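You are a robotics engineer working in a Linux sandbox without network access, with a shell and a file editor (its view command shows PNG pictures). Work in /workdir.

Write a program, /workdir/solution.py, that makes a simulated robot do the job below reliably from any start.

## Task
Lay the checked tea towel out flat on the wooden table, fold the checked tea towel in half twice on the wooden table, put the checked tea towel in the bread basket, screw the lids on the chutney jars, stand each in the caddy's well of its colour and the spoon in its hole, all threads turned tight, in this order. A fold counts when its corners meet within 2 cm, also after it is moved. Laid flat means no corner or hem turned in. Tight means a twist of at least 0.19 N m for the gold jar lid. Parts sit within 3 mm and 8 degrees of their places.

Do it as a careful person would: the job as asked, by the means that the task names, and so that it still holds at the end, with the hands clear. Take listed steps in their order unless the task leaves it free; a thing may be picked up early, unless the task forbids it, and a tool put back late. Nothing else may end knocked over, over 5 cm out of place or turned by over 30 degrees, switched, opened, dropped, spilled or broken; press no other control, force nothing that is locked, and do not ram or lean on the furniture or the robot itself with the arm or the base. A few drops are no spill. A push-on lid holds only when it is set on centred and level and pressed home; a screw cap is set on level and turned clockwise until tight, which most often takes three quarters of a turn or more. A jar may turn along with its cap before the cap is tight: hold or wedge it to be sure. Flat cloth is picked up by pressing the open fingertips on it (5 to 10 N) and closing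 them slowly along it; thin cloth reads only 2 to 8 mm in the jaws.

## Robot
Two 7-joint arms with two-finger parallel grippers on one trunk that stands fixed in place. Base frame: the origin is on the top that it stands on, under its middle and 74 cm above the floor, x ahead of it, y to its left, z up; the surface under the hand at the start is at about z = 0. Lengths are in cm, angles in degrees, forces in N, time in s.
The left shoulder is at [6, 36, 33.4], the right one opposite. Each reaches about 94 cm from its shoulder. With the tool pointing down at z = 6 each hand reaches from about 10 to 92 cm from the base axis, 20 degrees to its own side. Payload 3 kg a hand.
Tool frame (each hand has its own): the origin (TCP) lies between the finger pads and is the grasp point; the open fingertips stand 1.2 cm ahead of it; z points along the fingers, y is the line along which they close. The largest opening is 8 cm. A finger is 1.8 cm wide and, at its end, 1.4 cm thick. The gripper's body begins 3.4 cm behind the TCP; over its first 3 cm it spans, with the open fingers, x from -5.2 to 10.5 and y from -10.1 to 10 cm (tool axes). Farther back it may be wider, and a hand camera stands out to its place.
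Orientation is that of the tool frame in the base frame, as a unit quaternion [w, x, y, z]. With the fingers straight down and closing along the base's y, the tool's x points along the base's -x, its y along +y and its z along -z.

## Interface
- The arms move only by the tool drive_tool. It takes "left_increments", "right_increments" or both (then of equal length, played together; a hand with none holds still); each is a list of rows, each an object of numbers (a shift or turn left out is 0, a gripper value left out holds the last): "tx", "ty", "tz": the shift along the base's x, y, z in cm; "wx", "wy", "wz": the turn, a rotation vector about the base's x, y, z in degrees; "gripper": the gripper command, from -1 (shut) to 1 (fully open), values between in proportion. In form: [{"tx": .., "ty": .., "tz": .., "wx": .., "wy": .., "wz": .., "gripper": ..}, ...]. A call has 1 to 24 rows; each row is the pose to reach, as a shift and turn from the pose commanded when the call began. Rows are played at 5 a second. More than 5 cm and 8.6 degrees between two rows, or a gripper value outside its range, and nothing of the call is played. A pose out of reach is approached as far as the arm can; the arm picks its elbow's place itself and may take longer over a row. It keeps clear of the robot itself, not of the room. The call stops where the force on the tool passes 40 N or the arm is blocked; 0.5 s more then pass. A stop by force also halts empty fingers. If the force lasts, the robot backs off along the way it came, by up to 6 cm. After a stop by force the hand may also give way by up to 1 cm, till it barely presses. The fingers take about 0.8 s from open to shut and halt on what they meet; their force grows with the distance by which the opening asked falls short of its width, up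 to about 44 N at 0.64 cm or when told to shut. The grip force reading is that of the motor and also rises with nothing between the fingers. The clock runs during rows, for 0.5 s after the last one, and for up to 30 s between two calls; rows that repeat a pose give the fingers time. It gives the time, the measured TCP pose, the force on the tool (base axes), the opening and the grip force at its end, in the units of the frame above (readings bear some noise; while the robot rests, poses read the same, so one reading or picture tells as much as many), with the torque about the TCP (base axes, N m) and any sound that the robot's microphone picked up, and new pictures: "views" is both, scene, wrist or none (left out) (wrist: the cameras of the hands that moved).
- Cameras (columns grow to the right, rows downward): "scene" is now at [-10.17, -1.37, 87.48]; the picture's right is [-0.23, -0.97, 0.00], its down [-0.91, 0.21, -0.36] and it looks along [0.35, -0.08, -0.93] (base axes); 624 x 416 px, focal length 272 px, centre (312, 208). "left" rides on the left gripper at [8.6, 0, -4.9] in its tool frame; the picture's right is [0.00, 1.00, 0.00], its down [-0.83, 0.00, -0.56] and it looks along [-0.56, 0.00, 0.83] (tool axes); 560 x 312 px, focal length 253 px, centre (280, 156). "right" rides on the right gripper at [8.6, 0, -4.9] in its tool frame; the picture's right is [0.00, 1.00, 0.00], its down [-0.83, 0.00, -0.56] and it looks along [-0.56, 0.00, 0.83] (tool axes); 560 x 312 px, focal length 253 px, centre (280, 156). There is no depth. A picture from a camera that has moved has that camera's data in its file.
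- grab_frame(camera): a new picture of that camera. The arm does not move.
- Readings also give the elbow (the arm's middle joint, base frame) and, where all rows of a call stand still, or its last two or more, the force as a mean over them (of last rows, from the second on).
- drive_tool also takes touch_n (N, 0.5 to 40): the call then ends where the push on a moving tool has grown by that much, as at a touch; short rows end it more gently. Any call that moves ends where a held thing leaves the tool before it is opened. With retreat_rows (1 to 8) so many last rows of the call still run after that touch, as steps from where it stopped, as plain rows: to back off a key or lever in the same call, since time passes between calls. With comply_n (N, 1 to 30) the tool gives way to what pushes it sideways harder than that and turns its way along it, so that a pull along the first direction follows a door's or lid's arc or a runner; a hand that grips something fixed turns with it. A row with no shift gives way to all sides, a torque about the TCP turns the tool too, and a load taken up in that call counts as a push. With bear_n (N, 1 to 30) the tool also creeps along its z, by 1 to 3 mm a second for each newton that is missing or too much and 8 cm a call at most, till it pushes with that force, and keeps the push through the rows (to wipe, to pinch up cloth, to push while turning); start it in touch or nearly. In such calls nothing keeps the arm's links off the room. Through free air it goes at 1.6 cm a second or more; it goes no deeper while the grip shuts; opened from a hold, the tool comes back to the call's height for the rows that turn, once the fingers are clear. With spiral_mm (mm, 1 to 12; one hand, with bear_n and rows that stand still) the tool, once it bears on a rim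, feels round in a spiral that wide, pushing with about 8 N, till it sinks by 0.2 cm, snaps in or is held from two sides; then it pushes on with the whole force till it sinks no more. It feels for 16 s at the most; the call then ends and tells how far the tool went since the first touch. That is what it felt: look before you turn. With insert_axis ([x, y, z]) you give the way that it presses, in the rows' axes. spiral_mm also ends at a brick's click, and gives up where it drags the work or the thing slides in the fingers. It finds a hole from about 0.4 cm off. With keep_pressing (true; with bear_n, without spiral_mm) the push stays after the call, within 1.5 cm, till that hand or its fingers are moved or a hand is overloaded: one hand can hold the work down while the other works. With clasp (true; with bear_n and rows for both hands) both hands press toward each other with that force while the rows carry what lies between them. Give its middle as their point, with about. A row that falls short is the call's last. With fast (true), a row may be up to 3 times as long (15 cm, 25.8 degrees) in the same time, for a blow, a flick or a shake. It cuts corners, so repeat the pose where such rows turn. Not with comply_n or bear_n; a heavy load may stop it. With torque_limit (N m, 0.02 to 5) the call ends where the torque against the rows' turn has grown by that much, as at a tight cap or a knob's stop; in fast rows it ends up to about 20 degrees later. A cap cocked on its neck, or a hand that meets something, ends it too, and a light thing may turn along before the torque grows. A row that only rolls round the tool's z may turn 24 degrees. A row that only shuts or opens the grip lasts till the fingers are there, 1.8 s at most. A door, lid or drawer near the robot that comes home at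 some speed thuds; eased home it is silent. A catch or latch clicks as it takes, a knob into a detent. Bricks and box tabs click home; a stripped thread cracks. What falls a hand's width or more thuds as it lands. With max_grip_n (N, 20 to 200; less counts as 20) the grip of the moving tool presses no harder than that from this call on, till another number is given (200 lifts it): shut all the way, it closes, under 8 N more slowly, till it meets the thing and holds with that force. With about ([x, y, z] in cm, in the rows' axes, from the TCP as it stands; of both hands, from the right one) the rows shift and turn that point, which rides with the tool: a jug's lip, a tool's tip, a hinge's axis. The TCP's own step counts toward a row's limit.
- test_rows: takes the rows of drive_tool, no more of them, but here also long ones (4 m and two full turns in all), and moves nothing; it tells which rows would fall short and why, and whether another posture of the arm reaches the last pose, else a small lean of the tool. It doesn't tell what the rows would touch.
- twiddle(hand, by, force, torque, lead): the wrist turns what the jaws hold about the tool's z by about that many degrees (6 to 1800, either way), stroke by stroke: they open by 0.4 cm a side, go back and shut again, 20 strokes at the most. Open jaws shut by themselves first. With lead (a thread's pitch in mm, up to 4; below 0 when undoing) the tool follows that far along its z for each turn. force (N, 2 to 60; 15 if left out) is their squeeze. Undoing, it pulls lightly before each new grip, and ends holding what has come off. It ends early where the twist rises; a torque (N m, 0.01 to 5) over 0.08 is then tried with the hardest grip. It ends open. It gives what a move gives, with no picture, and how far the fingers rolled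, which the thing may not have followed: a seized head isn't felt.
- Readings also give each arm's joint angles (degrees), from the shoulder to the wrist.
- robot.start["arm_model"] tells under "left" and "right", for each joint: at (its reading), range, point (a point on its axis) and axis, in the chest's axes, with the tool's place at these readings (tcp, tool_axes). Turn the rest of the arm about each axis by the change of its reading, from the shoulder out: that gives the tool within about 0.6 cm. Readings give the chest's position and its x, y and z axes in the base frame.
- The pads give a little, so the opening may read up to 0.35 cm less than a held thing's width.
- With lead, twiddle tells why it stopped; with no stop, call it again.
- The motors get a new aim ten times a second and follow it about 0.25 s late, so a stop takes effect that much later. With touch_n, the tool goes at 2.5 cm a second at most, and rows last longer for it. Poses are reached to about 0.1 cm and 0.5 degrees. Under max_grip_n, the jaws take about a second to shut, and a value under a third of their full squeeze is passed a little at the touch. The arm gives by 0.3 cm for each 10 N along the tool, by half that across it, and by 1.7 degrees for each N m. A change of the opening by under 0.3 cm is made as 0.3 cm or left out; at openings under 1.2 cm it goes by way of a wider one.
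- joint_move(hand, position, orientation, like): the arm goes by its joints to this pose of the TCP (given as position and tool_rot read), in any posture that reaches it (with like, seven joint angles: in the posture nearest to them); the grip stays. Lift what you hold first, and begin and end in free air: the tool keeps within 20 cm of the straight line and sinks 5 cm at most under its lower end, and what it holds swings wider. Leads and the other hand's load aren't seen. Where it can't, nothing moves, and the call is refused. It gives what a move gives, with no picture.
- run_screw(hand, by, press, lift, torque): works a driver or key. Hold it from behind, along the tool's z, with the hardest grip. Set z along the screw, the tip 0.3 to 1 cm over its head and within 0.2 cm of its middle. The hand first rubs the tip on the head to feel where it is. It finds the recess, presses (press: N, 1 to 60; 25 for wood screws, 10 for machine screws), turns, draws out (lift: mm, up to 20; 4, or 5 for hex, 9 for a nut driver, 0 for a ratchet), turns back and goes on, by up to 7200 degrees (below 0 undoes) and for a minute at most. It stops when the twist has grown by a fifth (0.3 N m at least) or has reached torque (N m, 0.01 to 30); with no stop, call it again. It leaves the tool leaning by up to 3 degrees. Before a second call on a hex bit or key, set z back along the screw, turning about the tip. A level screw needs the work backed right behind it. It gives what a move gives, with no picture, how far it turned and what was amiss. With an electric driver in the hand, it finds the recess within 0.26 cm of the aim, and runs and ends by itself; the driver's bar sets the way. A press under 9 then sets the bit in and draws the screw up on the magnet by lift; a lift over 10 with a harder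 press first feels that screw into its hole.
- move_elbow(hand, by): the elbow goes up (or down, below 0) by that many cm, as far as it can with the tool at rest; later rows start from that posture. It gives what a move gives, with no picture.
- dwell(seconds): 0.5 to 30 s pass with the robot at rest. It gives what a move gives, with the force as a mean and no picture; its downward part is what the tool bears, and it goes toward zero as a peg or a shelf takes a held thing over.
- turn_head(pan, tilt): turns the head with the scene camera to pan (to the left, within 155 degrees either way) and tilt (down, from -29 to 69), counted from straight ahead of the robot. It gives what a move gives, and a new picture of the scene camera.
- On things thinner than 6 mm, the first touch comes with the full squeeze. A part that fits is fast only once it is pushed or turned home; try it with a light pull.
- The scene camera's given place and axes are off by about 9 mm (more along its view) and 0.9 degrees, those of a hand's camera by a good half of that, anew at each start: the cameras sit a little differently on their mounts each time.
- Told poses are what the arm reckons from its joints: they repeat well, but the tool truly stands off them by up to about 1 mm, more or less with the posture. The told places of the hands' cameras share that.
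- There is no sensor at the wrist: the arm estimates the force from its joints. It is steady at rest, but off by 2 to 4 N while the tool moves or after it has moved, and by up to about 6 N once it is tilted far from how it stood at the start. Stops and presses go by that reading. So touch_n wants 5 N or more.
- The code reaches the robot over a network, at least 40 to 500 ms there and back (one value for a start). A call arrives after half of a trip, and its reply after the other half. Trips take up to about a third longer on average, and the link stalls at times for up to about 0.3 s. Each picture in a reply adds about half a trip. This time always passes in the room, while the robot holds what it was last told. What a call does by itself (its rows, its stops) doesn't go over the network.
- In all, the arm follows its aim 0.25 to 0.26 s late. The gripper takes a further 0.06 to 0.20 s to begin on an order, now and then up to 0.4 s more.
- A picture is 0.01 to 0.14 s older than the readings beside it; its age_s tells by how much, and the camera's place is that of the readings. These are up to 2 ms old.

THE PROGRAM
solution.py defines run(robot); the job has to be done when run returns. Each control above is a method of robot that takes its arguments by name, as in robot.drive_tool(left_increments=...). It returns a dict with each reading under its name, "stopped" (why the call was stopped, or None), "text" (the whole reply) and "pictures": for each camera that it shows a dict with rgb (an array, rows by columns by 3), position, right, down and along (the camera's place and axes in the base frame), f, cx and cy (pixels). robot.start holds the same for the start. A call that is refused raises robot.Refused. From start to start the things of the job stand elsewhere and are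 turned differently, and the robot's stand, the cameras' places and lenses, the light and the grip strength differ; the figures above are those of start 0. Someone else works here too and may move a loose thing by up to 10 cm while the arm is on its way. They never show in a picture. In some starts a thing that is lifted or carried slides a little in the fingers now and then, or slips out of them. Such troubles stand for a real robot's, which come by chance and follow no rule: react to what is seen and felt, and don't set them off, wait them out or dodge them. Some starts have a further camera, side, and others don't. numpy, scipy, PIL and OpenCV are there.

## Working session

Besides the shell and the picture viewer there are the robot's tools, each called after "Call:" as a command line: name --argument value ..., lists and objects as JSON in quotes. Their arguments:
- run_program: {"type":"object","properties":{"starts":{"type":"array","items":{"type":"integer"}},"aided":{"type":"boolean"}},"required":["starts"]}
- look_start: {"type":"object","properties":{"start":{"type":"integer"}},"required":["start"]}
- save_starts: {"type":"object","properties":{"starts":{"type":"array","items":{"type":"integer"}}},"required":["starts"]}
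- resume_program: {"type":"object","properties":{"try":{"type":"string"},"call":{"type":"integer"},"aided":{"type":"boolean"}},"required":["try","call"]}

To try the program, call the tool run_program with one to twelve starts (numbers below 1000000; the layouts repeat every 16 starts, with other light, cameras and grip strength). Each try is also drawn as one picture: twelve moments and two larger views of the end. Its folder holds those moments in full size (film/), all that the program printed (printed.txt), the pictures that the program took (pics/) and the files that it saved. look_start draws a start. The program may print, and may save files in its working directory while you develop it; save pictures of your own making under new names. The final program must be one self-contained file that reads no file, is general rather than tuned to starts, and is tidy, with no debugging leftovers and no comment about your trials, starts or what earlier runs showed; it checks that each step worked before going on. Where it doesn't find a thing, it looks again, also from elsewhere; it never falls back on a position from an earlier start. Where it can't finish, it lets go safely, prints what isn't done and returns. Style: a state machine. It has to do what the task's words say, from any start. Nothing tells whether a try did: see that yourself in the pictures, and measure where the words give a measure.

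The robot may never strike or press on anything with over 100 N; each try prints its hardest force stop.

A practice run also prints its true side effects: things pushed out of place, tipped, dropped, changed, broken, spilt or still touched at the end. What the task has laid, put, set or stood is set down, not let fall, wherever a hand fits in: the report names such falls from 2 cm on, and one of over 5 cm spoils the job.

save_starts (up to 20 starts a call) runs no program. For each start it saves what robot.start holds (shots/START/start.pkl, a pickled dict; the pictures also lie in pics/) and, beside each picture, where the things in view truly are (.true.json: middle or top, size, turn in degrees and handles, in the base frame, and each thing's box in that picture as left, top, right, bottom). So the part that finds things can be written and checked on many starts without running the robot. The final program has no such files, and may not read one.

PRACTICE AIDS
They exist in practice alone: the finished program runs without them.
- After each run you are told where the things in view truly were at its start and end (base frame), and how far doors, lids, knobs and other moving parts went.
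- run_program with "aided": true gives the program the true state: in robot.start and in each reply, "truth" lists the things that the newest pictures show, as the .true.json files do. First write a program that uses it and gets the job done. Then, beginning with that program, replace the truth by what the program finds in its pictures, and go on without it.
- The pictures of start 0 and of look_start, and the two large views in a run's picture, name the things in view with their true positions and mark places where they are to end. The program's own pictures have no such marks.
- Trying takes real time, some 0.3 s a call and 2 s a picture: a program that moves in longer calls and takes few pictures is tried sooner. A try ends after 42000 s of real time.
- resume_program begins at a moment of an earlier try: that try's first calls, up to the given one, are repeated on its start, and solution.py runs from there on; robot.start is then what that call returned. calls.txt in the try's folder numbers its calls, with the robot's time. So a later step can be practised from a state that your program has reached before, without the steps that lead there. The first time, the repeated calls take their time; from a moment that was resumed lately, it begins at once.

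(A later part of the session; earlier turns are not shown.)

```bash
cd /workdir && sed -n 331,600p src/g_towel.py
```

```text
    # ---- states

    def survey(self):
        """Looks at the towel and picks the step that brings it on from how it lies."""
        towel = self.find_towel()
        if self.stage == HALVED and self.misfit(HALVED) < 4 and WIDTH < self.box.depth < LENGTH - 0.4 and self.smoothed < 2:
            return self.stretch_strip
        if self.stage == CRUMPLED or self.misfit(self.stage) > TOLERANCE[self.stage]:
            self.stage = FLAT if self.misfit(FLAT) < 1.0 and towel.evenness(self.box) > 0.78 else CRUMPLED
        if self.stage == HALVED and self.box.breadth > self.box.depth:
            return self.turn_strip
        if self.stage != CRUMPLED:
            if (np.abs(self.way_back()) > LEEWAY[self.stage]).any():
                return self.bring_back
            return {FLAT: self.fold_once, HALVED: self.fold_again, QUARTERED: self.take_corners}[self.stage]
        if self.laid and self.smoothed < 2 and self.misfit(FLAT) < 5.5:
            return self.smooth
        edge = self.near_edge()
        if edge and self.laid < 3 and all(self.placed(hand, near_grasp(hand, edge[hand])) is not None for hand in HANDS):
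            return self.lay_flat
        return self.hang_from_corner

    def fetch(self):
        """Draws a towel that the left hand cannot reach toward the middle of the table."""
        worker = self.worker
        corner = self.free_corner("right")
        if corner is None:
            raise Setback("the towel lies out of reach")
        worker.park("left")
        self.pinch_corner("right", corner)
        held = worker.pose("right")
        worker.carry(right=[at_height(held, 14), pose((39, max(held[1], -30)), 16, 0), pose((41, 2), 4, 45)])
        worker.release(["right"])
        self.place = vec(38, -12)
        return self.survey

    def hang_from_corner(self):
        """Lifts the towel by one corner and trails it down, so that the opposite corner comes to lie at its end."""
        worker, towel = self.worker, self.towel
        corner = self.free_corner("left")
        if corner is None:
            return self.fetch
        worker.park("right")
        self.pinch_corner("left", corner)
        start, held = vec(42, -14), worker.pose("left")
        over = np.clip(towel.centre, (34, -24), (49, 36))
        worker.carry(left=[at_height(held, 8), hanging_from((held[:2] + over) / 2, 26), hanging_from(over),
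                           hanging_from((41, (over[1] + start[1]) / 2)), hanging_from(start)], step=4.0)
        self.place, self.laid = CLEAR_AREA, 0
        worker.carry(left=[hanging_from((43, -8), 41), pose((47, 16), 27, -70, 20), pose((54, 51), 14, -90)], step=3.0)
        return self.stretch_diagonal

    def stretch_diagonal(self):
        """Takes the towel's end with the right hand and lays it down from its diagonal, the side corners trailing."""
        worker = self.worker
        self.towel = self.look("right", vec(49, 18), 32)
        if not self.towel.found:
            raise Setback("the towel's end is not to be seen")
        self.pinch_corner("right", self.towel.tip(vec(0, -1)))
        worker.carry(**abreast(32, [(48, 29, 18, 0, 0), (47, 24, 31, 0, 0)]))
        span = self.tauten(45)
        y = 8.0 + span / 2
        worker.carry(**abreast(span, [(56, y, 31, 25, 15), (71, y, 31, 55, 15)]), step=4.0)
        paths = abreast(span, [(71, y, 25, 55, 20), (65, y, 21, 40, 20), (55, y, 12, 15, 15), (45, y, 4.5, 0, 5)])
        paths["left"].append(pose((41, 47), 3, -90))
        paths["right"].append(pose((40, 7), 3, 90))
        worker.carry(**paths, step=2.5)
        worker.release(["left"])
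        return self.spread_from_edge

    def spread_from_edge(self):
        """Takes the other end of the long edge that the right hand holds, and spreads the towel from that edge.

        That edge has to lie uppermost, or the other half of the towel would hang over it.
        """
        worker = self.worker
        self.towel = towel = self.look("left", CLEAR_AREA, 47)
        held = worker.pose("right")[:2]
        corners = [corner for corner in towel.corners() if corner.xy[0] > held[0] + 8] if towel.found else []
        corner = max(corners, key=lambda corner: norm(corner.xy - held), default=None)
        if corner is None or not 28 < norm(corner.xy - held) < 40 or towel.skew(corner) > 5:
            worker.release(["right"])
            return self.survey
        self.pinch_edges({"left": corner}, lambda _, seen: shifted(along_edge(seen, -1, 1.3), yaw=180))

        def across(span, stations):
            return {"left": [pose((x, y + span / 2), z, 0, 0.3 * lean, -25) for x, y, z, lean in stations],
                    "right": [pose((x, y - span / 2), z, 90 + lean / 2, lean) for x, y, z, lean in stations]}

        worker.carry(left=[at_height(worker.pose("left"), 8)], right=[pose((44, 10), 10, 90)])
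        worker.carry(**across(29, [(48, 25, 22, 0), (44, 25, 35, -20)]))
        worker.carry(**across(self.tauten(32) - 1, [(39, 27.5, 35, -40), (39, 27.5, 34, -40)]))
        worker.call("dwell", seconds=2.0)  # from rest, a brisk start leaves the hem behind, so that it is not turned under
        worker.carry(left=[pose((48.5, 43), 26, 0, -12, -25), pose((57, 44), 18, 0, 5, -25), pose((64, 45), 9.5, 5, 15, -15),
                           pose((68, 45), 3.5, 10, 15)],
                     right=[pose((48.5, 12), 26, 70, -40), pose((55, 14), 17, 85, -30, -6), pose((61.5, 17), 9, 100, -18, -13),
                            pose((65, 18), 3.5, 115, -7, -20)], step=4.5)
        worker.release(HANDS)
        return self.survey

    def lay_flat(self):
        """Takes the clean near edge by both ends and lays the towel down toward the robot."""
        worker = self.worker
        self.pinch_edges(self.near_edge(), near_grasp)
        span, y = LENGTH - 4.2, CLEAR_AREA[1]
        worker.carry(**abreast(min(span, self.span()), [(47, y, 18, 0, 0), (52, y, 33, 15, 15)]), step=4.0)
        worker.carry(**abreast(span, [(73, y, 33, 55, 15)]), step=3.0)
        worker.call("dwell", seconds=2.0)  # a hem that swings forward as it lands is turned under
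        worker.carry(**abreast(span, [(73, y, 30.5, 55, 15), (69, y, 28, 50, 15), (65, y, 24.7, 40, 15)]), step=1.2)
        worker.carry(**abreast(span, [(57, y, 17, 20, 10), (46, y, 5, 0, 0), (42, y, 1.75, 0, 0)]), step=2.5)
        worker.play({hand: [{"tx": -w / 2, "gripper": gripper_value(w)} for w in (0, 1.25, 2.5, 2.5)] for hand in HANDS})
        worker.release(HANDS, 2.5)
        self.laid, self.smoothed = self.laid + 1, 0
        return self.survey

    def smooth(self):
        """Draws out what is tucked under: slides the towel away from its near edge, and next time from its worst corner."""
        corners = self.box.corners()
        worst = max(corners, key=lambda xy: np.linalg.norm(self.towel.outline - xy, axis=1).min())
        away = np.sign(self.box.centre - worst) if self.smoothed else self.box.ahead
        self.smoothed += 1
        self.draw(np.clip(4.3 * away, ROOM[0] - corners.min(axis=0), ROOM[1] - corners.max(axis=0)))
        return self.survey

    def bring_back(self):
        """Slides the towel to where the hands can work on it."""
        shift, turn = self.way_back()[:2], self.way_back()[2]
        if abs(turn) > LEEWAY[self.stage][2] and norm(shift) < 2.5:  # cloth follows a small turn only while it slides
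            shift = shift + 3.5 * unit(CLEAR_AREA - (5, 0) - PLACE[self.stage])
        self.draw(shift, turn)
        return self.survey

    def fold_once(self):
        """Lifts the near edge, which draws the far one within reach, and lays it on that."""
        worker, half = self.worker, WIDTH / 2
        fold = Fold(self.box.point(-half, 0), self.box.ahead)
        self.take_edge(fold)
        self.stage = CRUMPLED
        worker.carry(**fold.paths([(FLAP, 8), (2.5, 11.1), (2.0, 18.5)]), step=2.5)
        worker.carry(**fold.paths([(DRAWN_TO - half, 14.5)]), step=2.0)
        edge, way = self.far_edge(fold.point(DRAWN_TO), fold.way)
        flap = FLAP + float(np.clip(0.8 * (fold.point(DRAWN_TO) - edge) @ fold.way, -1.5, 1.5))
        fold, radius = Fold(edge, way), half - flap
        arc = [(along * radius - half, FINGERTIP + up * radius) for along, up in ((0.12, 1.14), (0.43, 0.94), (0.78, 0.48))]
        worker.carry(**fold.paths(arc + [(-flap - 0.9, 4.4), (-flap - 0.2, 3.1)]), step=2.0)
        self.wipe_open(fold, flap)
        self.stage, self.place, self.smoothed = HALVED, fold.point(-half / 2), 0
        worker.park("right")
        for side, turn, length in ((-1, 0, 2.5), (1, 35, 3.5)):
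            self.stroke_down(fold.point(-1.0, side * (LENGTH / 2 - 1.0)), length * toward(heading(way) + turn))
        return self.survey

    def turn_strip(self):
        """Turns the halved towel till its open side nearly faces the table's edge."""
        press = self.box.point(1.0, 2.3)
        self.slide(press, vec(44, 43) - press, 80 - self.box.yaw, self.box.yaw - 20)
        return self.survey

    def stretch_strip(self):
        """Draws a ridge out of the halved towel."""
        self.smoothed += 1
        self.slide(self.box.point(self.box.depth / 2 - 4, 0), 3 * self.box.ahead, 0, self.box.yaw)
        return self.survey

    def fold_again(self):
        """Takes the near pair of corners where it stands over the table's edge, and turns it over onto the far pair."""
        worker, box, radius = self.worker, self.box, LENGTH / 2 - HOLD
        self.grip_overhang(pose(box.point(-radius, 6.5), 0, 90, -100, -80))
        crease = worker.pose("left")[:2] + (radius + 0.4) * box.ahead - 0.3 * box.left
        self.stage = CRUMPLED
        worker.carry(left=[pose(crease + ahead * radius * box.ahead, up * radius, 90, lean, roll)
                           for ahead, up, lean, roll in TURN_OVER], step=2.0)
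        self.let_go_outward()
        self.stage, self.place = QUARTERED, box.point(LENGTH / 4, 0)
        return self.open_flap

    def let_go_outward(self):
        """Opens the left hand upward at the table's edge, and draws the lower finger out."""
        worker, end = self.worker, self.worker.pose("left")
        widths = vec(0.8, 1.6, 2.4, 2.4)
        worker.play_grips({"left": [end] + [shifted(end, z=width / 2) for width in widths]}, widths)
        worker.move(left=[shifted(end, (-0.5, 4), 1.2), pose((end[0] - 6, end[1] + 7), 14, 90, -90), pose((52, 50), 28, 90)], step=3.0)

    def open_flap(self):
        """The half that was turned over by one corner trails its other one; a finger sweeps that into place."""
        for _ in range(3):
            towel = self.find_towel()
            self.box, stray = towel.rectangle()
            box = self.box
            if abs(box.depth - LENGTH / 2) > 5 or abs(box.yaw) > 20:
                break
            if stray < 1.5 and towel.evenness(box) > 0.6:
                self.draw(vec(0, TABLE_EDGE - 1.0 - box.corners()[:, 1].max()))  # the fold is judged with all of it on the table
                break
            path = [pose(box.corners()[1] + ahead * box.ahead - right * box.left, FINGERTIP + up, box.yaw - 20)
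                    for ahead, right, up in SWEEP]
            self.worker.travel("left", at_height(path[0], 8), over=12, opening=0)
            self.worker.move(left=path, step=1.0)
            self.worker.lift("left", 12)
        return self.survey

    def take_corners(self):
        """Lifts the folded towel by the faces of all four corners."""
        self.grip_overhang(pose(self.box.corners()[2] - (HOLD + 0.3, 0), 0, -52, 52, -80))
        self.stage, held, inward = CRUMPLED, self.worker.pose("left")[:2], toward(-142)
        self.worker.carry(left=[pose(held + way * inward, z, -52, 52, roll)
                                for way, z, roll in ((0, 4, -60), (3, 11, -35), (8, 19, -12), (12, 27, 0))], step=2.5)
        return self.hand_over

    def hand_over(self):
        """The right hand grips the towel just below the corners."""
        worker, outward = self.worker, toward(GIVING[3])
        self.look_at_basket()
        worker.travel("right", shifted(TAKING, 12 * outward, 5), over=34, opening=7.0)
        worker.carry(left=GIVING)
        self.place = GIVING[:2]
        worker.move(right=TAKING, step=1.5)
        worker.shut_gently("right")
        worker.grip("left", 3.0)
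        worker.move(left=shifted(GIVING, -12 * outward, 8))
        worker.park("left")
        return self.put_in_basket

    def put_in_basket(self):
        """Lays the towel down along the basket's diagonal and lets go just over its floor."""
        worker, basket = self.worker, self.basket
        end, back = basket.point(7.0, 3.7), toward(basket.yaw - 147)
        path = [pose(end + distance * back, z, basket.yaw + yaw, lean, roll) for distance, z, yaw, lean, roll in INTO_BASKET]
        worker.carry(right=path[0])
        worker.call("dwell", seconds=1.5)
        seen = find_basket(worker.view("right"), basket.centre, 14)
        if seen is not None and norm(seen.centre - basket.centre) > 2.0:
            self.basket = seen
            return self.put_in_basket
        self.place = basket.centre
        worker.carry(right=path[1:-1], step=2.0)
        worker.move(right=path[-1], step=0.5, opening=0, touch_n=10)
        worker.release(["right"], 3.0, 8.0)
        self.stage = QUARTERED
        return self.check_basket

    def check_basket(self):
        towel = Towel(self.look_at_basket(), self.basket.centre, z=BASKET_FLOOR + 1.0)
        if towel.found:
            self.place = towel.centre
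            local = (towel.outline - self.basket.centre) @ np.array([self.basket.ahead, self.basket.left]).T
            if (np.abs(local) < vec(BASKET_LENGTH, BASKET_WIDTH) / 2 + 1.0).all():
                self.stage = IN_BASKET
                return None
        raise Setback("the towel does not lie inside the basket")

    def recover(self):
        """Lays down what the hands still hold, and gets them clear."""
        worker = self.worker
        holding = [hand for hand in HANDS if worker.has_cloth(hand) and worker.pose(hand)[2] > 10]
        for hand in HANDS:
            if hand not in holding:
                worker.release([hand])
                worker.park(hand)
        if holding:
            high = float(np.clip(max(worker.pose(hand)[2] for hand in holding), 12, 35))
            paths = abreast(float(np.clip(self.span(), 20, 28)), [(46, 27, high, 0, 0), (53, 27, 3.5, 0, 0)])
            worker.move(**{hand: paths[hand] for hand in holding}, step=3.0)
            self.place = CLEAR_AREA
            worker.release(holding)
```

```bash
cd /workdir && cat src/b_view.py src/c_parts.py; cat dev/full.py dev/fb.sh dev/build.sh dev/ed.py
```

```text
# ---------------------------------------------------------------- pictures

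CAMERA_MOUNT = vec(8.6, 0.0, -4.9)


def view_pose(xy, height, yaw, lean=-30.0):
    """The hand's pose that puts its camera at this height straight over xy."""
    p = pose(xy, height, yaw, lean)
    p[:3] -= rotation(p).apply(CAMERA_MOUNT)
    return p


class Lens:
    """What has been learnt about one camera: how it sits on its mount, and how it sees the table's colour."""

    def __init__(self):
        self.mount = np.zeros(6)
        self.wood = None


class View:
    """One picture with the place and axes of its camera."""

    def __init__(self, picture, lens):
        self.lens = lens
        self.rgb = np.asarray(picture["rgb"], np.float32)
        self.f, self.centre = picture["f"], vec(picture["cx"], picture["cy"]) - 0.5
        self.told_position = np.array(picture["position"], float)
        self.told_axes = Rotation.from_matrix(np.array([picture["right"], picture["down"], picture["along"]]).T)
        if lens.wood is None:
            lens.wood = np.median(log_chroma(self.rgb).reshape(-1, 2), axis=0)

    @property
    def position(self):
        return self.told_position + self.told_axes.apply(self.lens.mount[:3])

    @property
    def axes(self):
        return (self.told_axes * Rotation.from_rotvec(self.lens.mount[3:], degrees=True)).as_matrix()

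    def project(self, points):
        local = (points - self.position) @ self.axes
        return self.centre + self.f * local[..., :2] / np.maximum(local[..., 2:], 1e-3)

    def ground(self, pixels, z):
        """Where the rays of these pixels meet the level z."""
        slopes = (np.asarray(pixels, float) - self.centre) / self.f
        rays = np.concatenate([slopes, np.ones_like(slopes[..., :1])], axis=-1) @ self.axes.T
        return self.position[:2] + rays[..., :2] * (z - self.position[2]) / rays[..., 2:]

    def sample(self, xy, z):
        """The colours at a grid of places; NaN outside the picture."""
        pixels = self.project(with_height(xy, z)).astype(np.float32)
        return cv2.remap(self.rgb, np.clip(pixels, -9, 9999), None, cv2.INTER_LINEAR, borderValue=(np.nan,) * 3)

    def tint(self, rgb):
        """Redness and yellowness of colours, counted from the table's."""
        chroma = log_chroma(rgb) - self.lens.wood
        return chroma[..., 0], chroma[..., 1]


def with_height(xy, z):
    xy = np.asarray(xy, float)
    return np.concatenate([xy, np.broadcast_to(np.asarray(z, float), xy.shape[:-1])[..., None]], axis=-1)


def log_chroma(rgb):
    logs = np.log(rgb + 6.0)
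    return logs[..., :2] - logs[..., 1:]


class Grid:
    """A map of part of the table; rows run along y and columns along x."""

    def __init__(self, low, high, cell):
        self.low, self.cell = np.array(low, float), cell
        self.xy = np.stack(np.meshgrid(*(np.arange(a, b, cell) for a, b in zip(low, high))), axis=-1)

    def disc(self, radius):
        n = round(radius / self.cell)
        return (np.hypot(*np.mgrid[-n:n + 1, -n:n + 1]) <= radius / self.cell).astype(np.uint8)

    def mean_over(self, image, radius):
        disc = self.disc(radius).astype(np.float32)
        return cv2.filter2D(image.astype(np.float32), -1, disc / disc.sum(), borderType=cv2.BORDER_CONSTANT)

    def mean_where(self, image, valid, spread):
        """The mean of the valid cells round each cell; far from them, the mean of them all."""
        total, weight = (cv2.GaussianBlur(np.float32(part), (0, 0), spread / self.cell) for part in (image * valid, valid))
        return (total + 1e-3 * total.sum() / max(weight.sum(), 1e-6)) / (weight + 1e-3)

    def at(self, image, xy):
        """The image's values at these places; zero off the map."""
        cells = (np.asarray(xy, float) - self.low) / self.cell
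        return ndimage.map_coordinates(image.astype(np.float32), [cells[..., 1], cells[..., 0]], order=1)


# ---------------------------------------------------------------- finding the jars, lids and caddy

COLOURS = ("green", "red")
LID_RADIUS, LID_HEIGHT = 2.7, 1.4
TRAY_FLOOR = 0.4
JAR_HEIGHT, CLOSED_JAR_HEIGHT = 5.2, 5.6
CHUTNEY_RADIUS, CHUTNEY_LEVEL = 2.15, 5.0
CADDY_TOP, WELL_FLOOR = 2.4, 0.6
WELL_RADIUS, WELL_OFFSET = 2.875, 3.73
HOLE_OFFSET = 2.92
HOLDER_TOP, SPOON_TOP = 2.6, 12.3
BOWL_AT, STEM_RADIUS = 10.6, 0.4  # how far the middle of the spoon's bowl is from the tip of its stem


def colour_mask(view, rgb, colour):
    red, yellow = view.tint(rgb)
    with np.errstate(invalid="ignore"):
        if colour == "green":
            return (red < -0.25) & (yellow - red > 0.25)
        if colour == "red":
            return (red > 0.1) & (red - yellow > 0.33)
        return (red > -0.25) & (yellow - red > 0.27) & (yellow > 0.24)


def find_discs(view, colour, z, radius, near, reach):
    """Rough middles of the round patches of one colour at the level z, the nearest first."""
    grid = Grid(near - reach - 2 * radius, near + reach + 2 * radius, 0.15)
    mask = colour_mask(view, view.sample(grid.xy, z), colour)
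    filled = grid.mean_over(mask, radius)
    score = filled - 0.8 * grid.mean_over(mask, 1.5 * radius)
    peaks = (score == cv2.dilate(score, grid.disc(radius))) & (filled > 0.6) & (score > 0.15)
    discs = []
    for xy in sorted(grid.xy[peaks], key=lambda xy: norm(xy - near)):
        if norm(xy - near) <= reach and all(norm(xy - other) > radius for other in discs):
            discs.append(xy)
    return discs


def fit_circle(view, guess, radius, top, contrast, bottom=None, reach=0.6):
    """Fits the outline of an upright round thing; returns its middle, its radius and how well it fits.

    `contrast` turns colours into a value that rises from the thing outward. On the side toward the
    camera the outline of a solid thing is its lower edge, at `bottom`.
    """
    step = 0.04
    angles = np.radians(np.arange(0, 360, 5))
    out = np.c_[np.cos(angles), np.sin(angles)]
    offsets = np.arange(-reach - 0.5, reach + 0.5, step)
    offsets = offsets[offsets > -radius]
    facing = (guess + radius * out - view.position[:2]) @ out.T
    levels = np.where(np.diag(facing) > 0, top, top if bottom is None else bottom)
    colours = view.sample(guess + (radius + offsets)[None, :, None] * out[:, None], levels[:, None])
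    rise = np.nan_to_num(ndimage.gaussian_filter1d(contrast(colours), (1.6), axis=1, order=1))
    rise = ndimage.gaussian_filter1d(rise, 0.7, axis=0, mode="wrap")
    rise /= max(np.percentile(rise.max(axis=1), 60), 1e-6)

    design = np.c_[out, np.ones(len(out))]
    shifts = np.arange(-reach, reach + 0.01, 0.06)
    trials = np.array(list(itertools.product(shifts, shifts, radius * np.linspace(-0.06, 0.06, 7))))
    columns = np.clip(np.rint((trials @ design.T - offsets[0]) / step).astype(int), 0, len(offsets) - 1)
    fit = trials[np.clip(rise, -1, 1)[np.arange(len(out)), columns].sum(axis=1).argmax()]
    for _ in range(4):
        weights = np.clip(rise, 0, None) ** 2 * np.exp(-((offsets - (design @ fit)[:, None]) / 0.12) ** 2)
        strength = np.clip(np.sqrt(weights.max(axis=1)), 0, 1)
        edges = weights @ offsets / np.maximum(weights.sum(axis=1), 1e-9)
        fit = np.linalg.lstsq(design * strength[:, None], edges * strength, rcond=None)[0]
    return guess + fit[:2], radius + fit[2], float(np.mean(strength > 0.35))


def blueness(rgb):
    return rgb[..., 2] / np.nanmean(rgb)


def not_gold(rgb):
    return (rgb[..., 2] + 8) / (rgb[..., 1] + 8)


def not_coloured(rgb):
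    return rgb.min(axis=-1) - rgb.max(axis=-1)


class Caddy:
    """Where the caddy stands, from the middles of its two wells."""

    def __init__(self, green, red):
        self.centre = (green + red) / 2
        self.along = unit(red - green)
        self.yaw = heading(self.along) - 90
        self.wells = {"green": self.centre - WELL_OFFSET * self.along, "red": self.centre + WELL_OFFSET * self.along}
        self.hole = self.centre + HOLE_OFFSET * toward(self.yaw)


def find_well(view, floor):
    """The middle of the well whose coloured floor is seen at this place."""
    middle, _, fit = fit_circle(view, floor, WELL_RADIUS, CADDY_TOP, blueness, reach=0.7)
    return middle if fit > 0.5 else None


def find_empty_wells(view, near, reach):
    """The middles of the green and the red well, told from the two jars by the dark hole beside them."""
    floors = [find_discs(view, colour, WELL_FLOOR, 2.1, near, reach + WELL_OFFSET) for colour in COLOURS]
    for pair in itertools.product(*floors):
        if abs(norm(pair[1] - pair[0]) - 2 * WELL_OFFSET) > 1.0:
            continue
        wells = [find_well(view, floor) for floor in pair]
        if all(well is not None for well in wells) and shows_hole(view, Caddy(*wells).hole):
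            return wells
    return None


def shows_hole(view, xy):
    ring = np.array([[toward(angle) for angle in range(0, 360, 30)]])
    inner, outer = (view.sample(xy + r * ring, CADDY_TOP) for r in (0.2, 0.85))
    red, yellow = view.tint(np.median(outer, axis=1))
    return np.median(inner) < 0.7 * np.median(outer) and red[0] > -0.2 and yellow[0] < 0.1


def calibrate(lens, sightings):
    """Finds how a camera sits on its mount, from pictures of the two wells; returns the misfit left."""
    pixels = [view.project(with_height(wells, CADDY_TOP)) for view, wells in sightings]

    def misfit(unknowns):
        lens.mount = unknowns[:6]
        ends = unknowns[6:8] + WELL_OFFSET * np.outer([-1, 1], toward(unknowns[8]))
        errors = [view.ground(seen, CADDY_TOP) - ends for (view, _), seen in zip(sightings, pixels)]
        return np.r_[np.ravel(errors) / 0.04, lens.mount / 0.5]

    first = Caddy(*sightings[0][1])
    errors = misfit(least_squares(misfit, np.r_[lens.mount, first.centre, first.yaw + 90], loss="soft_l1").x)
    return 0.04 * np.abs(errors[:-6]).max()


def fit_lid(view, guess, top):
    """The middle of a lid whose top lies at this level, or None."""
    middle, radius, fit = fit_circle(view, guess, LID_RADIUS, top, not_gold, top - LID_HEIGHT)
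    return middle if fit > 0.6 and -0.07 < radius / LID_RADIUS - 1 < 0.12 else None


def find_lid(view, near, top, reach=2.0):
    middles = (fit_lid(view, guess, top) for guess in find_discs(view, "gold", top - 0.3, LID_RADIUS, near, reach))
    return next((middle for middle in middles if middle is not None), None)


def find_lids(view, near, reach):
    """All lids around a place, as (middle, level of the top); the level follows from how large they look."""
    lids = {}
    for level in (TRAY_FLOOR + LID_HEIGHT, CADDY_TOP + LID_HEIGHT, TRAY_FLOOR + CLOSED_JAR_HEIGHT):
        for guess in find_discs(view, "gold", level - 0.3, LID_RADIUS, near, reach):
            middle, radius, fit = fit_circle(view, guess, LID_RADIUS, level, not_gold, level - LID_HEIGHT)
            misfit, pixel = abs(radius / LID_RADIUS - 1), view.project(with_height(middle, level))
            twin = next((key for key in lids if norm(pixel - key) < 12), tuple(pixel))
            if fit > 0.6 and misfit < lids.get(twin, (0.12,))[0]:
                lids[twin] = (misfit, middle, level)
    return [(middle, level) for _, middle, level in lids.values() if middle[0] > 0]


def find_open_jar(view, colour, near, reach, caddy):
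    """The middle of an open jar, from the chutney in its mouth, or None."""
    well = view.ground(view.project(with_height(caddy.wells[colour], WELL_FLOOR)), CHUTNEY_LEVEL)
    for guess in find_discs(view, colour, CHUTNEY_LEVEL, CHUTNEY_RADIUS, near, reach):
        middle, radius, fit = fit_circle(view, guess, CHUTNEY_RADIUS, CHUTNEY_LEVEL, not_coloured)
        if fit > 0.45 and 1.95 < radius < 2.4 and norm(middle - well) > 2.0:
            return middle
    return None


def tanness(view, xy, z):
    return np.clip((view.tint(view.sample(xy, z))[1] + 0.27) / 0.22, 0, 1)


def find_spoon(view, near, reach, caddy):
    """The foot of the spoon: a tan stem that rises out of the holder's grey ring. None if it isn't seen."""
    grid = Grid(near - reach - 1, near + reach + 1, 0.08)
    tan = cv2.GaussianBlur(np.nan_to_num(tanness(view, grid.xy, HOLDER_TOP), nan=0.5), (0, 0), 1.0)
    away = grid.xy - view.position[:2]
    away /= np.linalg.norm(away, axis=2, keepdims=True) + 1e-6

    def around(radius, angles):
        turns = [np.array([toward(angle), left_of(toward(angle))]) for angle in angles]
        return np.array([grid.at(tan, grid.xy + radius * away @ turn) for turn in turns])

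    ring = around(0.75, range(75, 286, 30))
    stem = np.concatenate([around(0.28, range(0, 360, 60)), around(0.8, [0])])
    score = stem.mean(axis=0) - ring.mean(axis=0) - 0.5 * ring.max(axis=0)
    score[(np.linalg.norm(grid.xy - near, axis=2) > reach) | (np.linalg.norm(grid.xy - caddy.centre, axis=2) < 7)] = 0
    best = np.unravel_index(score.argmax(), score.shape)
    return grid.xy[best] if score[best] > 0.47 else None


def spoon_outline(margin):
    """Points this far outside the spoon's outline, along it from its tip and across it."""
    stem = [(along, side * (STEM_RADIUS + margin)) for along in np.arange(0.5, 8.6, 0.8) for side in (-1, 1)]
    bowl = [vec(BOWL_AT, 0) + (vec(1.3, 1.05) + margin) * toward(angle) for angle in range(-120, 121, 20)]
    return np.array(stem + bowl + [(-margin, across) for across in (-0.2, -0.1, 0.1, 0.2)])


def spoon_likeness(view, tips, bowls, margin):
    """How well the view shows a spoon from each of these tips toward its bowl: yellower within the outline than round it."""
    along = (bowls - tips) / np.linalg.norm(bowls - tips, axis=1, keepdims=True)
    axes = np.stack([along, np.cross([0, 0, 1], along)], axis=1)
    inside, outside = (spoon_colour(view, points[..., :2], points[..., 2])
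                       for points in (tips[:, None] + spoon_outline(side * margin) @ axes for side in (-1, 1)))
    return (inside - outside).mean(axis=1)


def spoon_colour(view, xy, z):
    red, yellow = view.tint(view.sample(xy, z))
    return np.clip(np.nan_to_num(np.minimum(0.35 * yellow - red, 0.7 * (yellow - red))) / 0.12, 0, 1)


def find_fallen_spoon(view, reach=26.0):
    """The tip and the bowl of a spoon that lies about level below the camera, or None."""
    best = (0.55, None)
    for level in (0.6, 3.0, 6.0):
        grid = Grid(view.position[:2] - reach, view.position[:2] + reach, 0.25)
        cover = grid.mean_over(spoon_colour(view, grid.xy, level), 0.8)
        spot = (cover - grid.mean_over(cover, 2.0)).ravel()
        bowls = with_height(grid.xy.reshape(-1, 2)[np.argsort(-spot)[:800]], level)
        for yaw in range(0, 360, 2):
            tips = bowls - BOWL_AT * with_height(toward(yaw), 0)
            fits = spoon_likeness(view, tips, bowls, 0.35)
            best = max(best, (fits.max(), np.array([tips[fits.argmax()], bowls[fits.argmax()]])), key=lambda trial: trial[0])
    return best[1]


def measure_spoon(views):
    """The tip and the bowl of a lying spoon, from a view on either side of it; or None."""
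    first, ends = views[0], find_fallen_spoon(views[0], 16.0)
    if ends is None:
        return None

    def likeness(trials, margin):
        return sum(spoon_likeness(view, trials[:, 0], trials[:, 1], margin) for view in views) / len(views)

    rays = [[with_height(first.ground(first.project(end), z), z) for z in np.arange(0, 7, 0.2)] for end in ends]
    trials = np.array(list(itertools.product(*rays)))
    guess = trials[likeness(trials, 0.35).argmax()].ravel()
    fit = minimize(lambda ends: -sum(likeness(ends.reshape(1, 2, 3), margin)[0] for margin in (0.08, 0.2, 0.35)) / 3, guess,
                   method="Nelder-Mead", options={"initial_simplex": guess + 0.3 * np.eye(7, 6)})
    return fit.x.reshape(2, 3) if -fit.fun > 0.35 else None


def find_hole(view, near, top):
    """The middle of a narrow dark hole close to this place, or None."""
    middle, radius, fit = fit_circle(view, near, 0.47, top, blueness, reach=0.36)
    return middle if fit > 0.6 and 0.33 < radius < 0.7 else None


def find_bowl(view, foot):
    """Where the bowl of the spoon that stands at this place is, as seen from straight above; or None."""
    grid = Grid(foot - 3, foot + 3, 0.05)
    lids = cv2.dilate(colour_mask(view, view.sample(grid.xy, BOWL_AT), "gold").astype(np.uint8), grid.disc(0.15))
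    mask = cv2.morphologyEx(np.uint8((grid.mean_over(spoon_colour(view, grid.xy, BOWL_AT), 0.1) > 0.3) & (lids == 0)),
                            cv2.MORPH_OPEN, grid.disc(0.15))
    labels, count = ndimage.label(mask)
    middles = [grid.xy[labels == label].mean(axis=0) for label in range(1, count + 1)
               if 0.5 < (labels == label).sum() * grid.cell ** 2 < 3.0]
    return min((xy for xy in middles if norm(xy - foot) < 1.8), key=lambda xy: norm(xy - foot), default=None)
_run, _wt = run, work_through
def hook(cls, name, after=None):
    f = getattr(cls, name)
    def g(self, *a, **k):
        if name == 'survey' and time.time() - _T0 > LIMIT[0] * 60 and self.stage == CRUMPLED or time.time() - _T0 > LIMIT[1] * 60: raise SystemExit
        if name == 'take_spoon' and not LIMIT[2]: raise SystemExit
        log(name, getattr(self, 'colour', ''), self.worker.reading['time_s'], 'call', NCALL[0])
        try: r = f(self, *a, **k)
        except Setback as e: log('SETBACK', e); raise
        if after: after(self)
        return r
    g.__name__ = name; setattr(cls, name, g)
def after(cls, name, fn):
    f = getattr(cls, name)
    def g(self, *a, **k):
        r = f(self, *a, **k); fn(self, r, *a); return r
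    g.__name__ = name; setattr(cls, name, g)
def hooks():
    instrument(None, None)
    for n in 'survey hang_from_corner stretch_diagonal spread_from_edge spread_from_side lay_flat smooth bring_back fold_once turn_strip stretch_strip open_flap fold_again take_corners hand_over recover fetch'.split():
        if hasattr(TowelWork, n): hook(TowelWork, n)
    hook(TowelWork, 'put_in_basket'); hook(TowelWork, 'check_basket', lambda T: log('   BASKET', T.basket.centre, T.basket.yaw, tw(), spreadc()))
    for n in 'take_spoon cap_jar screw_lid reseat_lid stand_jar stand_spoon check_result recover'.split(): hook(JarWork, n)
    after(Worker, 'scoop', lambda w, r, pins, *a: (log('   scoop', *['%s %s w%.2f' % (h[0], pins[h][:2], w.width(h)) for h in pins]), [w.view(h) for h in pins if VIEWS and len(pins) == 1]))
    _wo, _pg = TowelWork.wipe_open, Worker.play_grips
    def wo(T, fold, flap):
        w = T.worker
        def pg(w, *a):
            r = _pg(w, *a)
            if 'out of reach' in w.reading['text']: log('   SHORT', w.reading['text'].split('\n')[-1][:150])
            if TRUTH and VIEWS: [w.view(h) for h in HANDS]; rel(fold, 'step')
            return r
        if TRUTH: w.call('grab_frame', camera='scene'); rel(fold, 'low flap %.2f' % flap)
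        Worker.play_grips = pg
        try: _wo(T, fold, flap)
        finally: Worker.play_grips = _pg
        if TRUTH: w.call('grab_frame', camera='scene'); rel(fold, 'wiped')
        LAST[:] = [fold]
    TowelWork.wipe_open = wo
    after(TowelWork, 'fold_once', lambda T, r: (T.worker.call('grab_frame', camera='scene'), rel(LAST[0], 'pressed')) if TRUTH else 0)
    after(TowelWork, 'hand_over', lambda T, r: offs(T.worker, 'given', 'right') if TRUTH else 0)
    after(Worker, 'release', lambda w, r, h, *a: offs(w, 'free', 'right') if TRUTH and a == (3.0, 8.0) else 0)
    after(TowelWork, 'far_edge', lambda T, r, g, *a: log('   far_edge', g, r[0] - g, '%.1f' % heading(r[1])))
    after(Worker, 'press_down', lambda w, r, t, o: log('   press', *['%s F%.1f dz%.2f r%.2f' % (h[0], w.force(h)[2], w.pose(h)[2] - t[h][2], w.pose(h)[5] - t[h][5]) for h in t]))
    after(Worker, 'shut_gently', lambda w, r, h, *a: offs(w, 'shut', h) if TRUTH else 0)
    after(TowelWork, 'let_go_outward', lambda T, r: offs(T.worker, 'let go', 'left') if TRUTH else 0)
    _g = Worker.grip
    def grip(self, h, o, **k):
        _g(self, h, o, **k)
        if o == 0: log('   grip', h, self.width(h))
    Worker.grip = grip
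    _fb = find_basket
    def fb(view, near, reach):
        r = _fb(view, near, reach); t = [x for x in true('basket') if 'centre' in x]
        log('   basket', r and (r.centre, r.yaw), t and (t[0]['centre'][:2], t[0]['yaw'] + 90)); return r
    globals()['find_basket'] = fb
def rel(fold, tag):
    t = true('towel')
    if not t: return
    c = np.array(t[0]['own_corners']); E = np.array([fold.way, left_of(fold.way)]).T; q = (c[:, :2] - fold.origin) @ E
    log('  ', tag, *['%d:(%.1f,%.1f|%.1f)' % (i, *q[i], c[i, 2]) for i in range(4)], spreadc() if abs(fold.way[1]) > .7 else '')
LAST = []
VIEWS = False
LIMIT = (35, 80, True)
def work_through(work, state, *a):
    if isinstance(work, TowelWork):
        w = work.worker; log('MOUNTS', [l.mount.tolist() for l in w.lenses.values()]); log('WOOD', [l.wood.tolist() for l in w.lenses.values()]); log('POSTS', np.array(w.posts).tolist())
    return _wt(work, state, *a)
def run(robot):
    hooks()
    import traceback, sys; sys.stdout = _LOG
    try: _run(robot)
    except SystemExit: pass
    except Exception: log(traceback.format_exc()); builtins.print('CRASH', file=sys.__stdout__)
    finally:
        log('end call', NCALL[0], round(time.time() - _T0)); pickle.dump(TRUTH.get('all'), open('truth.pkl', 'wb'))
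#!/bin/bash
cd /workdir; dev/build.sh dev/clib.py dev/flib.py src/z_main.py dev/full.py "$@"
#!/bin/bash
cd /workdir; cat src/[a-y]_*.py dev/dbg.py "$@" > solution.py; python3 -m py_compile solution.py && (python3 -m pyflakes solution.py 2>/dev/null | head)
class Ed:
    def __init__(s, p): s.p = '/workdir/' + p; s.s = open(s.p).read()
    def __enter__(s): return s
    def __exit__(s, t, *a):
        if t is None: open(s.p, 'w').write(s.s)
    def rep(s, a, b):
        assert s.s.count(a) == 1, (s.s.count(a), a); s.s = s.s.replace(a, b)
    def between(s, a, b, new):
        i = s.s.index(a); j = s.s.index(b, i) if b else len(s.s); s.s = s.s[:i] + new + s.s[j:]
```

```bash
cd /workdir && ls runs | tail -14; cat dev/dbg.py dev/j3.py dev/slib.py dev/rb.sh dev/k2.py; for s in 59 58 56; do grep -n -A12 "fold_once" runs/189_start$s/log.txt | head -24 | cut -c1-220; echo; done
```

```text
187_start39
188_start44
189_start53
189_start54
189_start55
189_start56
189_start57
189_start58
189_start59
189_start60
189_start61
189_start62
189_start63
189_start64


# ---- dev only
import builtins, time, json, pickle
_LOG = open('log.txt', 'a')
def log(*a): builtins.print(*a, file=_LOG, flush=True)
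np.set_printoptions(precision=2, suppress=True, linewidth=200)
TRUTH = {}
_T0 = time.time()
_call = Arms.call
def _traced(self, name, **kw):
    out = _call(self, name, **kw)
    if out.get('truth'): TRUTH['now'] = out['truth']; TRUTH.setdefault('all', []).append((out.get('time_s'), out['truth']))
    if out.get('stopped') and 'as was asked' not in out['stopped']: log('  STOP', out['time_s'], out['stopped'][:140])
    return out
Arms.call = _traced
def true(name):
    return [t for t in TRUTH.get('now', []) if name in t['name']]
def st(a, h, tag):
    L = a.reading; log(tag, 't', L['time_s'], a.pose(h), 'F', L[h + '_ft_force'], 'Tz', L[h + '_torque'][2], 'w', L[h + '_width'], 'g', L[h + '_gripper_force'], 'j', [round(x) for x in L[h + '_joint angles']])
def variant():
    f = '/workdir/dev/variant.txt'; k = int(open(f).read()); open(f, 'w').write(str(k + 1)); log('variant', k); return k
NCALL = [0]
def _count(robot_call):
    def f(self, *a, **k):
        NCALL[0] += 1; return robot_call(self, *a, **k)
    return f
Arms.call = _count(Arms.call); Arms.reaches = _count(Arms.reaches)
CADDIES = [[22.1, 2.3], [23.9, 1.7], [20.5, 4.9], [20.5, 2.7], [23.6, 2.9], [19.7, 2.0], [20.6, 4.2], [18.1, 4.0], [23.3, 1.8], [20.8, 2.0], [24.1, 3.7], [23.4, 5.2], [22.7, 3.1], [21.2, 2.3], [21.1, 2.8], [20.0, 4.3]]
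def layout():
    c = next(t['centre'][:2] for _, T in TRUTH['all'] for t in T if 'caddy' in t['name'])
    return int(np.linalg.norm(np.array(CADDIES) - c, axis=1).argmin())
_reaches = Arms.reaches; NFAIL = {}
def reaches(self, hand, path):
    t = self.robot.test_rows; box = []
    class R:
        def test_rows(_, **k): box.append(t(**k)); return box[0]
    rb, self.robot = self.robot, R()
    try: r = _reaches(self, hand, path)
    finally: self.robot = rb
    key = self.reading['time_s']; NFAIL[key] = NFAIL.get(key, 0) + (not r)
    if not r and NFAIL[key] < 3: log('    noreach', hand[0], self.pose(hand).round(), '->', np.atleast_2d(path)[-1].round(), [round(x) for x in self.reading[hand + '_joint angles']], box[0][hand + ' hand would fall short'][:130])
    return r
Arms.reaches = reaches
def run(robot):
    w = Worker(robot); J = JarWork(w); fails = 0
    _fd = Worker.feel_down
    def fd(self, hand, z, **k):
        r = _fd(self, hand, z, **k); tell(self, hand, z); return r
    Worker.feel_down = fd
    def tell(w, hand, z):
        if hand == 'left' or not w.holds('right', 4.5, 5.8): return
        p, F = w.pose(hand), w.force(hand); w.view('right'); col = 'cilantro' if J.colour == 'green' else 'tomato'
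        if not true(col) or not true('caddy'): w.call('grab_frame', camera='scene')
        try:
            j = true(col)[0]; jc = np.array(j['centre']); L = min(true('gold'), key=lambda x: norm(np.array(x['centre'])[:2] - jc[:2]))
            if J.stage[J.colour] == OPEN: log('    lid dz %.2f' % (p[2] - z - 1), np.array(L['centre']) - jc); return
            c = true('caddy')[0]; well = min((np.array(c['centre'][:2]) + s * WELL_OFFSET * toward(c['yaw'] + 90) for s in (-1, 1)), key=lambda q: norm(q - J.caddy.wells[J.colour]))
            log('    jar dz %.2f' % (p[2] - z - .7), 'est', J.caddy.wells[J.colour] - well, 'tcp', p[:2] - well, 'jar', jc[:2] - well, jc[2], 'lid', np.array(L['centre'][:2]) - well, 'tilt', j.get('tilt'), 'F', F, 'yaw %d %d' % (J.taken_at[3], p[3]), 'g', w.reading['right_gripper_force'])
        except Exception as e: log('    ?', repr(e))
    _pl = JarWork.press_on_lid
    def pl(self, jar):
        r = _pl(self, jar); return r
    JarWork.press_on_lid = pl
    def cal():
        J.calibrate_cameras(); log([l.mount for l in w.lenses.values()]); return J.choose_step
    state = cal
    while state and fails < 5:
        if state.__name__ != 'choose_step': log(state.__name__, J.colour, w.reading['time_s'], J.spoon_tip if J.spoon_tip is not None else '')
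        try: state = state()
        except Setback as e:
            log('SETBACK', state.__name__, e); fails += 1
            try: J.recover()
            except Setback as e: log('SETBACK in recover', e)
            state = state if state is cal else J.choose_step
    log('end', J.undone(), w.reading['time_s'], round(time.time() - _T0))
    pickle.dump(TRUTH.get('all'), open('truth.pkl', 'wb'))
import glob
from numpy import array
def jrestore(robot):
    """resume.txt: 'rundir stood expr'"""
    spec = open('/workdir/dev/resume.txt').read().split('\n')[variant()].split(); log(spec)
    d = '/workdir/runs/' + spec[0]; w = Worker(robot); J = JarWork(w)
    line = next(l for l in open(d + '/log.txt') if l.startswith(('[array', 'MOUNTS')))
    for h, m in zip(HANDS, eval(line.replace('MOUNTS', ''))):
        w.lenses[h].mount = np.array(m); f = sorted(glob.glob(d + '/pics/*_%s.png' % h))[1]
        w.lenses[h].wood = np.median(log_chroma(np.float32(cv2.imread(f)[..., ::-1])).reshape(-1, 2), axis=0)
    log('MOUNTS', [l.mount.tolist() for l in w.lenses.values()]); log('WOOD', [l.wood.tolist() for l in w.lenses.values()])
    T = [x for _, L in pickle.load(open(d + '/truth.pkl', 'rb')) for x in L if 'centre' in x]
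    first = lambda n: next(x for x in T if n in x['name'])
    c = first('caddy'); al = toward(c['yaw'] + 90); g, r = (np.array(first(n)['centre'][:2]) for n in ('cilantro', 'tomato'))
    J.caddy = Caddy(np.array(c['centre'][:2]) - WELL_OFFSET * al, np.array(c['centre'][:2]) + WELL_OFFSET * al)
    J.jars = {'green': g, 'red': r}; J.holder = np.array(first('chutney spoon')['centre'][:2])
    J.spoon_grasp = pose(J.holder, 8.3, -90, -40)
    if int(spec[1]): J.stage = dict.fromkeys(COLOURS, STOOD); J.jars = dict(J.caddy.wells)
    if 'left_position' not in w.reading: w.call('dwell', seconds=0.5)
    return w, J, spec[2:]
def sp(w, tag, cam='left'):
    w.call('grab_frame', camera=cam); t = true('chutney spoon'); log('  ', tag, t and [t[0].get(k) for k in ('centre', 'yaw', 'tilt', 'foot_top_z')], 'tcp', w.pose('left'), 'w', w.width('left'), 'call', NCALL[0])
def jgo(J, n, state='choose_step'):
    state = getattr(J, state)
    for _ in range(n):
        log(state.__name__, J.worker.reading['time_s'], 'call', NCALL[0])
        try: state = state()
        except Setback as e:
            log('SETBACK', e); state = J.choose_step
            try: J.recover()
            except Setback as e: log('SETBACK in recover', e)
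        sp(J.worker, '', 'scene')
        if state is None: break
def run(robot):
    w, J, spec = jrestore(robot)
    import traceback
    try: exec(' '.join(spec), dict(globals(), w=w, J=J))
    except Setback as e: log('SETBACK', e)
    except Exception: log(traceback.format_exc())
    log('end call', NCALL[0]); pickle.dump(TRUTH.get('all'), open('truth.pkl', 'wb'))
def looks(w, places):
    for xy, h, yaw in places:
        try: w.look_down('left', vec(*xy), h, -26, yaws=(yaw, 45, 10)); log('look', xy, h, w.reading['time_s'], 'call', NCALL[0])
        except Setback as e: log(e)
def spoonhooks(w):
    _fd, _ms, _cs = Worker.feel_down, measure_spoon, JarWork.close_on_spoon
    def fd(self, hand, z, **k):
        r = _fd(self, hand, z, **k)
        if hand == 'left': F = self.force(hand); sp(self, 'felt %.2f F %s' % (z, F))
        return r
    Worker.feel_down = fd
    def ms(v):
        r = _ms(v); log('   measured', r is not None and (r.ravel(), r[0] + 5.95 * unit(r[1] - r[0]), heading(r[1] - r[0]))); return r
    globals()['measure_spoon'] = ms
    def cs(J):
        try: return _cs(J)
        finally: sp(w, 'closed')
    JarWork.close_on_spoon = cs
#!/bin/bash
cd /workdir; echo 0 > dev/variant.txt; dev/build.sh dev/clib.py dev/flib.py "$@" src/z_main.py dev/full.py dev/r5.py
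def until(T, name, state='survey', n=12):
    state = getattr(T, state)
    for _ in range(n):
        if state is None or state.__name__ == name: return
        if state.__name__ == 'hang_from_corner': break
        state = state()
    raise Setback('did not get to ' + name)
def spy(w, xy=(38, 22), z=24, yaw=50, lean=30):
    w.travel('right', [view_pose(vec(*xy), z, yaw, lean)], over=22)
def stepwise(w, cam='right'):
    def carry(self, step=3.0, **paths):
        if list(paths) == ['left'] and np.ndim(paths['left']) == 2:
            for p in paths['left']: _carry(self, step, left=p); self.view(cam)
        else: _carry(self, step, **paths)
    Worker.carry = carry
_carry = Worker.carry
def normal(): Worker.carry = _carry
def seen(T): T.find_towel(); log('   misfit %.2f' % T.misfit(T.stage), 'call', NCALL[0])
def sweep(T, pts, yaw=-52, lean=0, opening=0, roll=0, step=1.0):
    w = T.worker
    path = [pose(p[:2], p[2] + FINGERTIP, yaw, lean, roll) for p in pts]
    w.travel('left', at_height(path[0], 8), over=12, opening=opening)
    for p in path:
        w.move(left=p, step=step); w.view('right'); log('   ', tw())
    w.lift('left', 12)
def sweep2(T, pts, lean=0, turn=38, watch=True, step=1.0):
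    """pts: (way along the sweep from its start, tip height)"""
    w = T.worker; towel = T.find_towel(); box = T.box = towel.rectangle()[0]; far = box.corners()[2]
    path = [pose(far - 19 * box.ahead + 0.5 * box.left + s * toward(box.yaw - 42.5), FINGERTIP + up, box.yaw + turn, lean) for s, up in pts]
    w.travel('left', at_height(path[0], 8), over=12, opening=0)
    if watch:
        spy(w, (40, 27), 11, 50, 35)
        for p in path: w.move(left=p, step=step); w.view('right')
        w.park('right')
    else: w.move(left=path, step=step)
    w.lift('left', 12); seen(T)
def presscrease(T, ins=0.7, sides=(2.0, -2.0)):
    w = T.worker; towel = T.find_towel(); box = T.box = towel.rectangle()[0]
    spy(w, (46, 22), 9, 80, 40); w.view('right')
    for side in sides:
        p = pose(box.point(ins - box.depth / 2, side), FINGERTIP + .45, box.yaw)
        w.travel('left', at_height(p, 6), over=6 if side != sides[0] else 12, opening=8); w.press_down({'left': p}, 8.0); w.view('right'); w.lift('left', 6); w.view('right'); log('   ', tw())
    w.move(right=shifted(w.pose('right'), (0, -15), 10))
38:fold_once  273.6 call 153
39-   press l F9.6 dz-0.01 r0.14 r F10.6 dz0.03 r-0.11
40-  STOP 293.9 stopped in row 5 (left hand): the force on the tool passed its limit at 50 N (the readings are from after the stop); the commanded pose is n
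41-   press l F10.2 dz0.00 r0.14 r F10.2 dz0.04 r-0.07
42-  STOP 300.0 stopped in row 5 (left hand): the force on the tool passed its limit at 47 N (the readings are from after the stop); the commanded pose is n
43-   press l F10.5 dz0.00 r0.14 r F10.3 dz0.01 r-0.07
44-  STOP 306.7 stopped in row 8 (left hand): the force on the tool passed its limit at 57 N (the readings are from after the stop); the commanded pose is n
45-   scoop l [47.86 48.26] w0.23 r [47.84 12.26] w0.25
46-   far_edge [63.65 29.75] [ 0.69 -0.17] 1.2
47-   low flap 3.75 0:(-3.9,-19.2|2.1) 1:(-0.7,-19.9|0.1) 2:(-0.1,19.3|0.1) 3:(-4.0,19.4|1.8) 
48-   wiped 0:(-0.5,-18.8|2.1) 1:(-0.2,-19.8|0.1) 2:(-0.4,19.3|0.1) 3:(-0.0,19.0|1.4) 
49-   pressed 0:(1.0,-19.0|1.0) 1:(-0.2,-19.8|0.1) 2:(-0.3,19.3|0.1) 3:(0.2,19.1|1.2) 
50-survey  352.3 call 194

37:fold_once  282.9 call 154
38-   press l F8.5 dz0.02 r0.14 r F7.0 dz0.01 r-0.09
39-  STOP 303.7 stopped in row 7 (left hand): the force on the tool passed its limit at 48 N (the readings are from after the stop); the commanded pose is n
40-   press l F9.8 dz0.01 r0.06 r F8.8 dz0.00 r-0.09
41-  STOP 309.9 stopped in row 5 (left hand): the force on the tool passed its limit at 50 N (the readings are from after the stop); the commanded pose is n
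42-   press l F12.0 dz0.01 r0.13 r F8.4 dz0.01 r-0.12
43-  STOP 316.4 stopped in row 6 (left hand): the force on the tool passed its limit at 46 N (the readings are from after the stop); the commanded pose is n
44-   scoop l [47.82 48.27] w0.22 r [47.74 12.27] w0.00
45-   press r F8.1 dz0.01 r-0.11
46-   scoop r [47.74 12.27] w0.31
47-   far_edge [63.58 29.73] [-0.12 -1.51] -3.2
48-   low flap 4.39 0:(-4.6,-19.0|2.6) 1:(0.1,-19.7|0.4) 2:(-0.2,19.2|0.1) 3:(-4.7,19.3|1.6) 
49-   wiped 0:(0.0,-19.2|1.1) 1:(0.2,-19.8|0.3) 2:(-0.0,19.3|0.1) 3:(-0.7,19.3|1.3) 

38:fold_once  270.9 call 153
39-   press l F5.1 dz0.05 r0.22 r F8.8 dz0.12 r-0.12
40-  STOP 290.7 stopped in row 6 (left hand): the force on the tool passed its limit at 47 N (the readings are from after the stop); the commanded pose is n
41-   press l F12.4 dz0.02 r0.05 r F12.4 dz0.11 r-0.05
42-  STOP 296.4 stopped in row 7 (left hand): the force on the tool passed its limit at 46 N (the readings are from after the stop); the commanded pose is n
43-   press l F10.5 dz0.02 r0.06 r F10.2 dz0.11 r-0.13
44-  STOP 302.6 stopped in row 7 (left hand): the force on the tool passed its limit at 58 N (the readings are from after the stop); the commanded pose is n
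45-   scoop l [47.84 48.17] w0.27 r [47.87 12.17] w0.25
46-   far_edge [63.65 29.69] [-0.4  -0.14] -0.9
47-   low flap 4.62 0:(-4.8,-19.3|1.9) 1:(-0.0,-19.8|0.3) 2:(-0.2,19.5|0.1) 3:(-4.9,19.6|1.8) 
48-   wiped 0:(-0.8,-19.0|2.0) 1:(0.2,-19.7|0.3) 2:(0.0,19.5|0.1) 3:(-0.5,19.3|1.2) 
49-   pressed 0:(0.4,-19.2|1.2) 1:(0.3,-19.6|0.3) 2:(0.1,19.5|0.1) 3:(-0.4,19.3|1.1) 
50-survey  345.0 call 194
```

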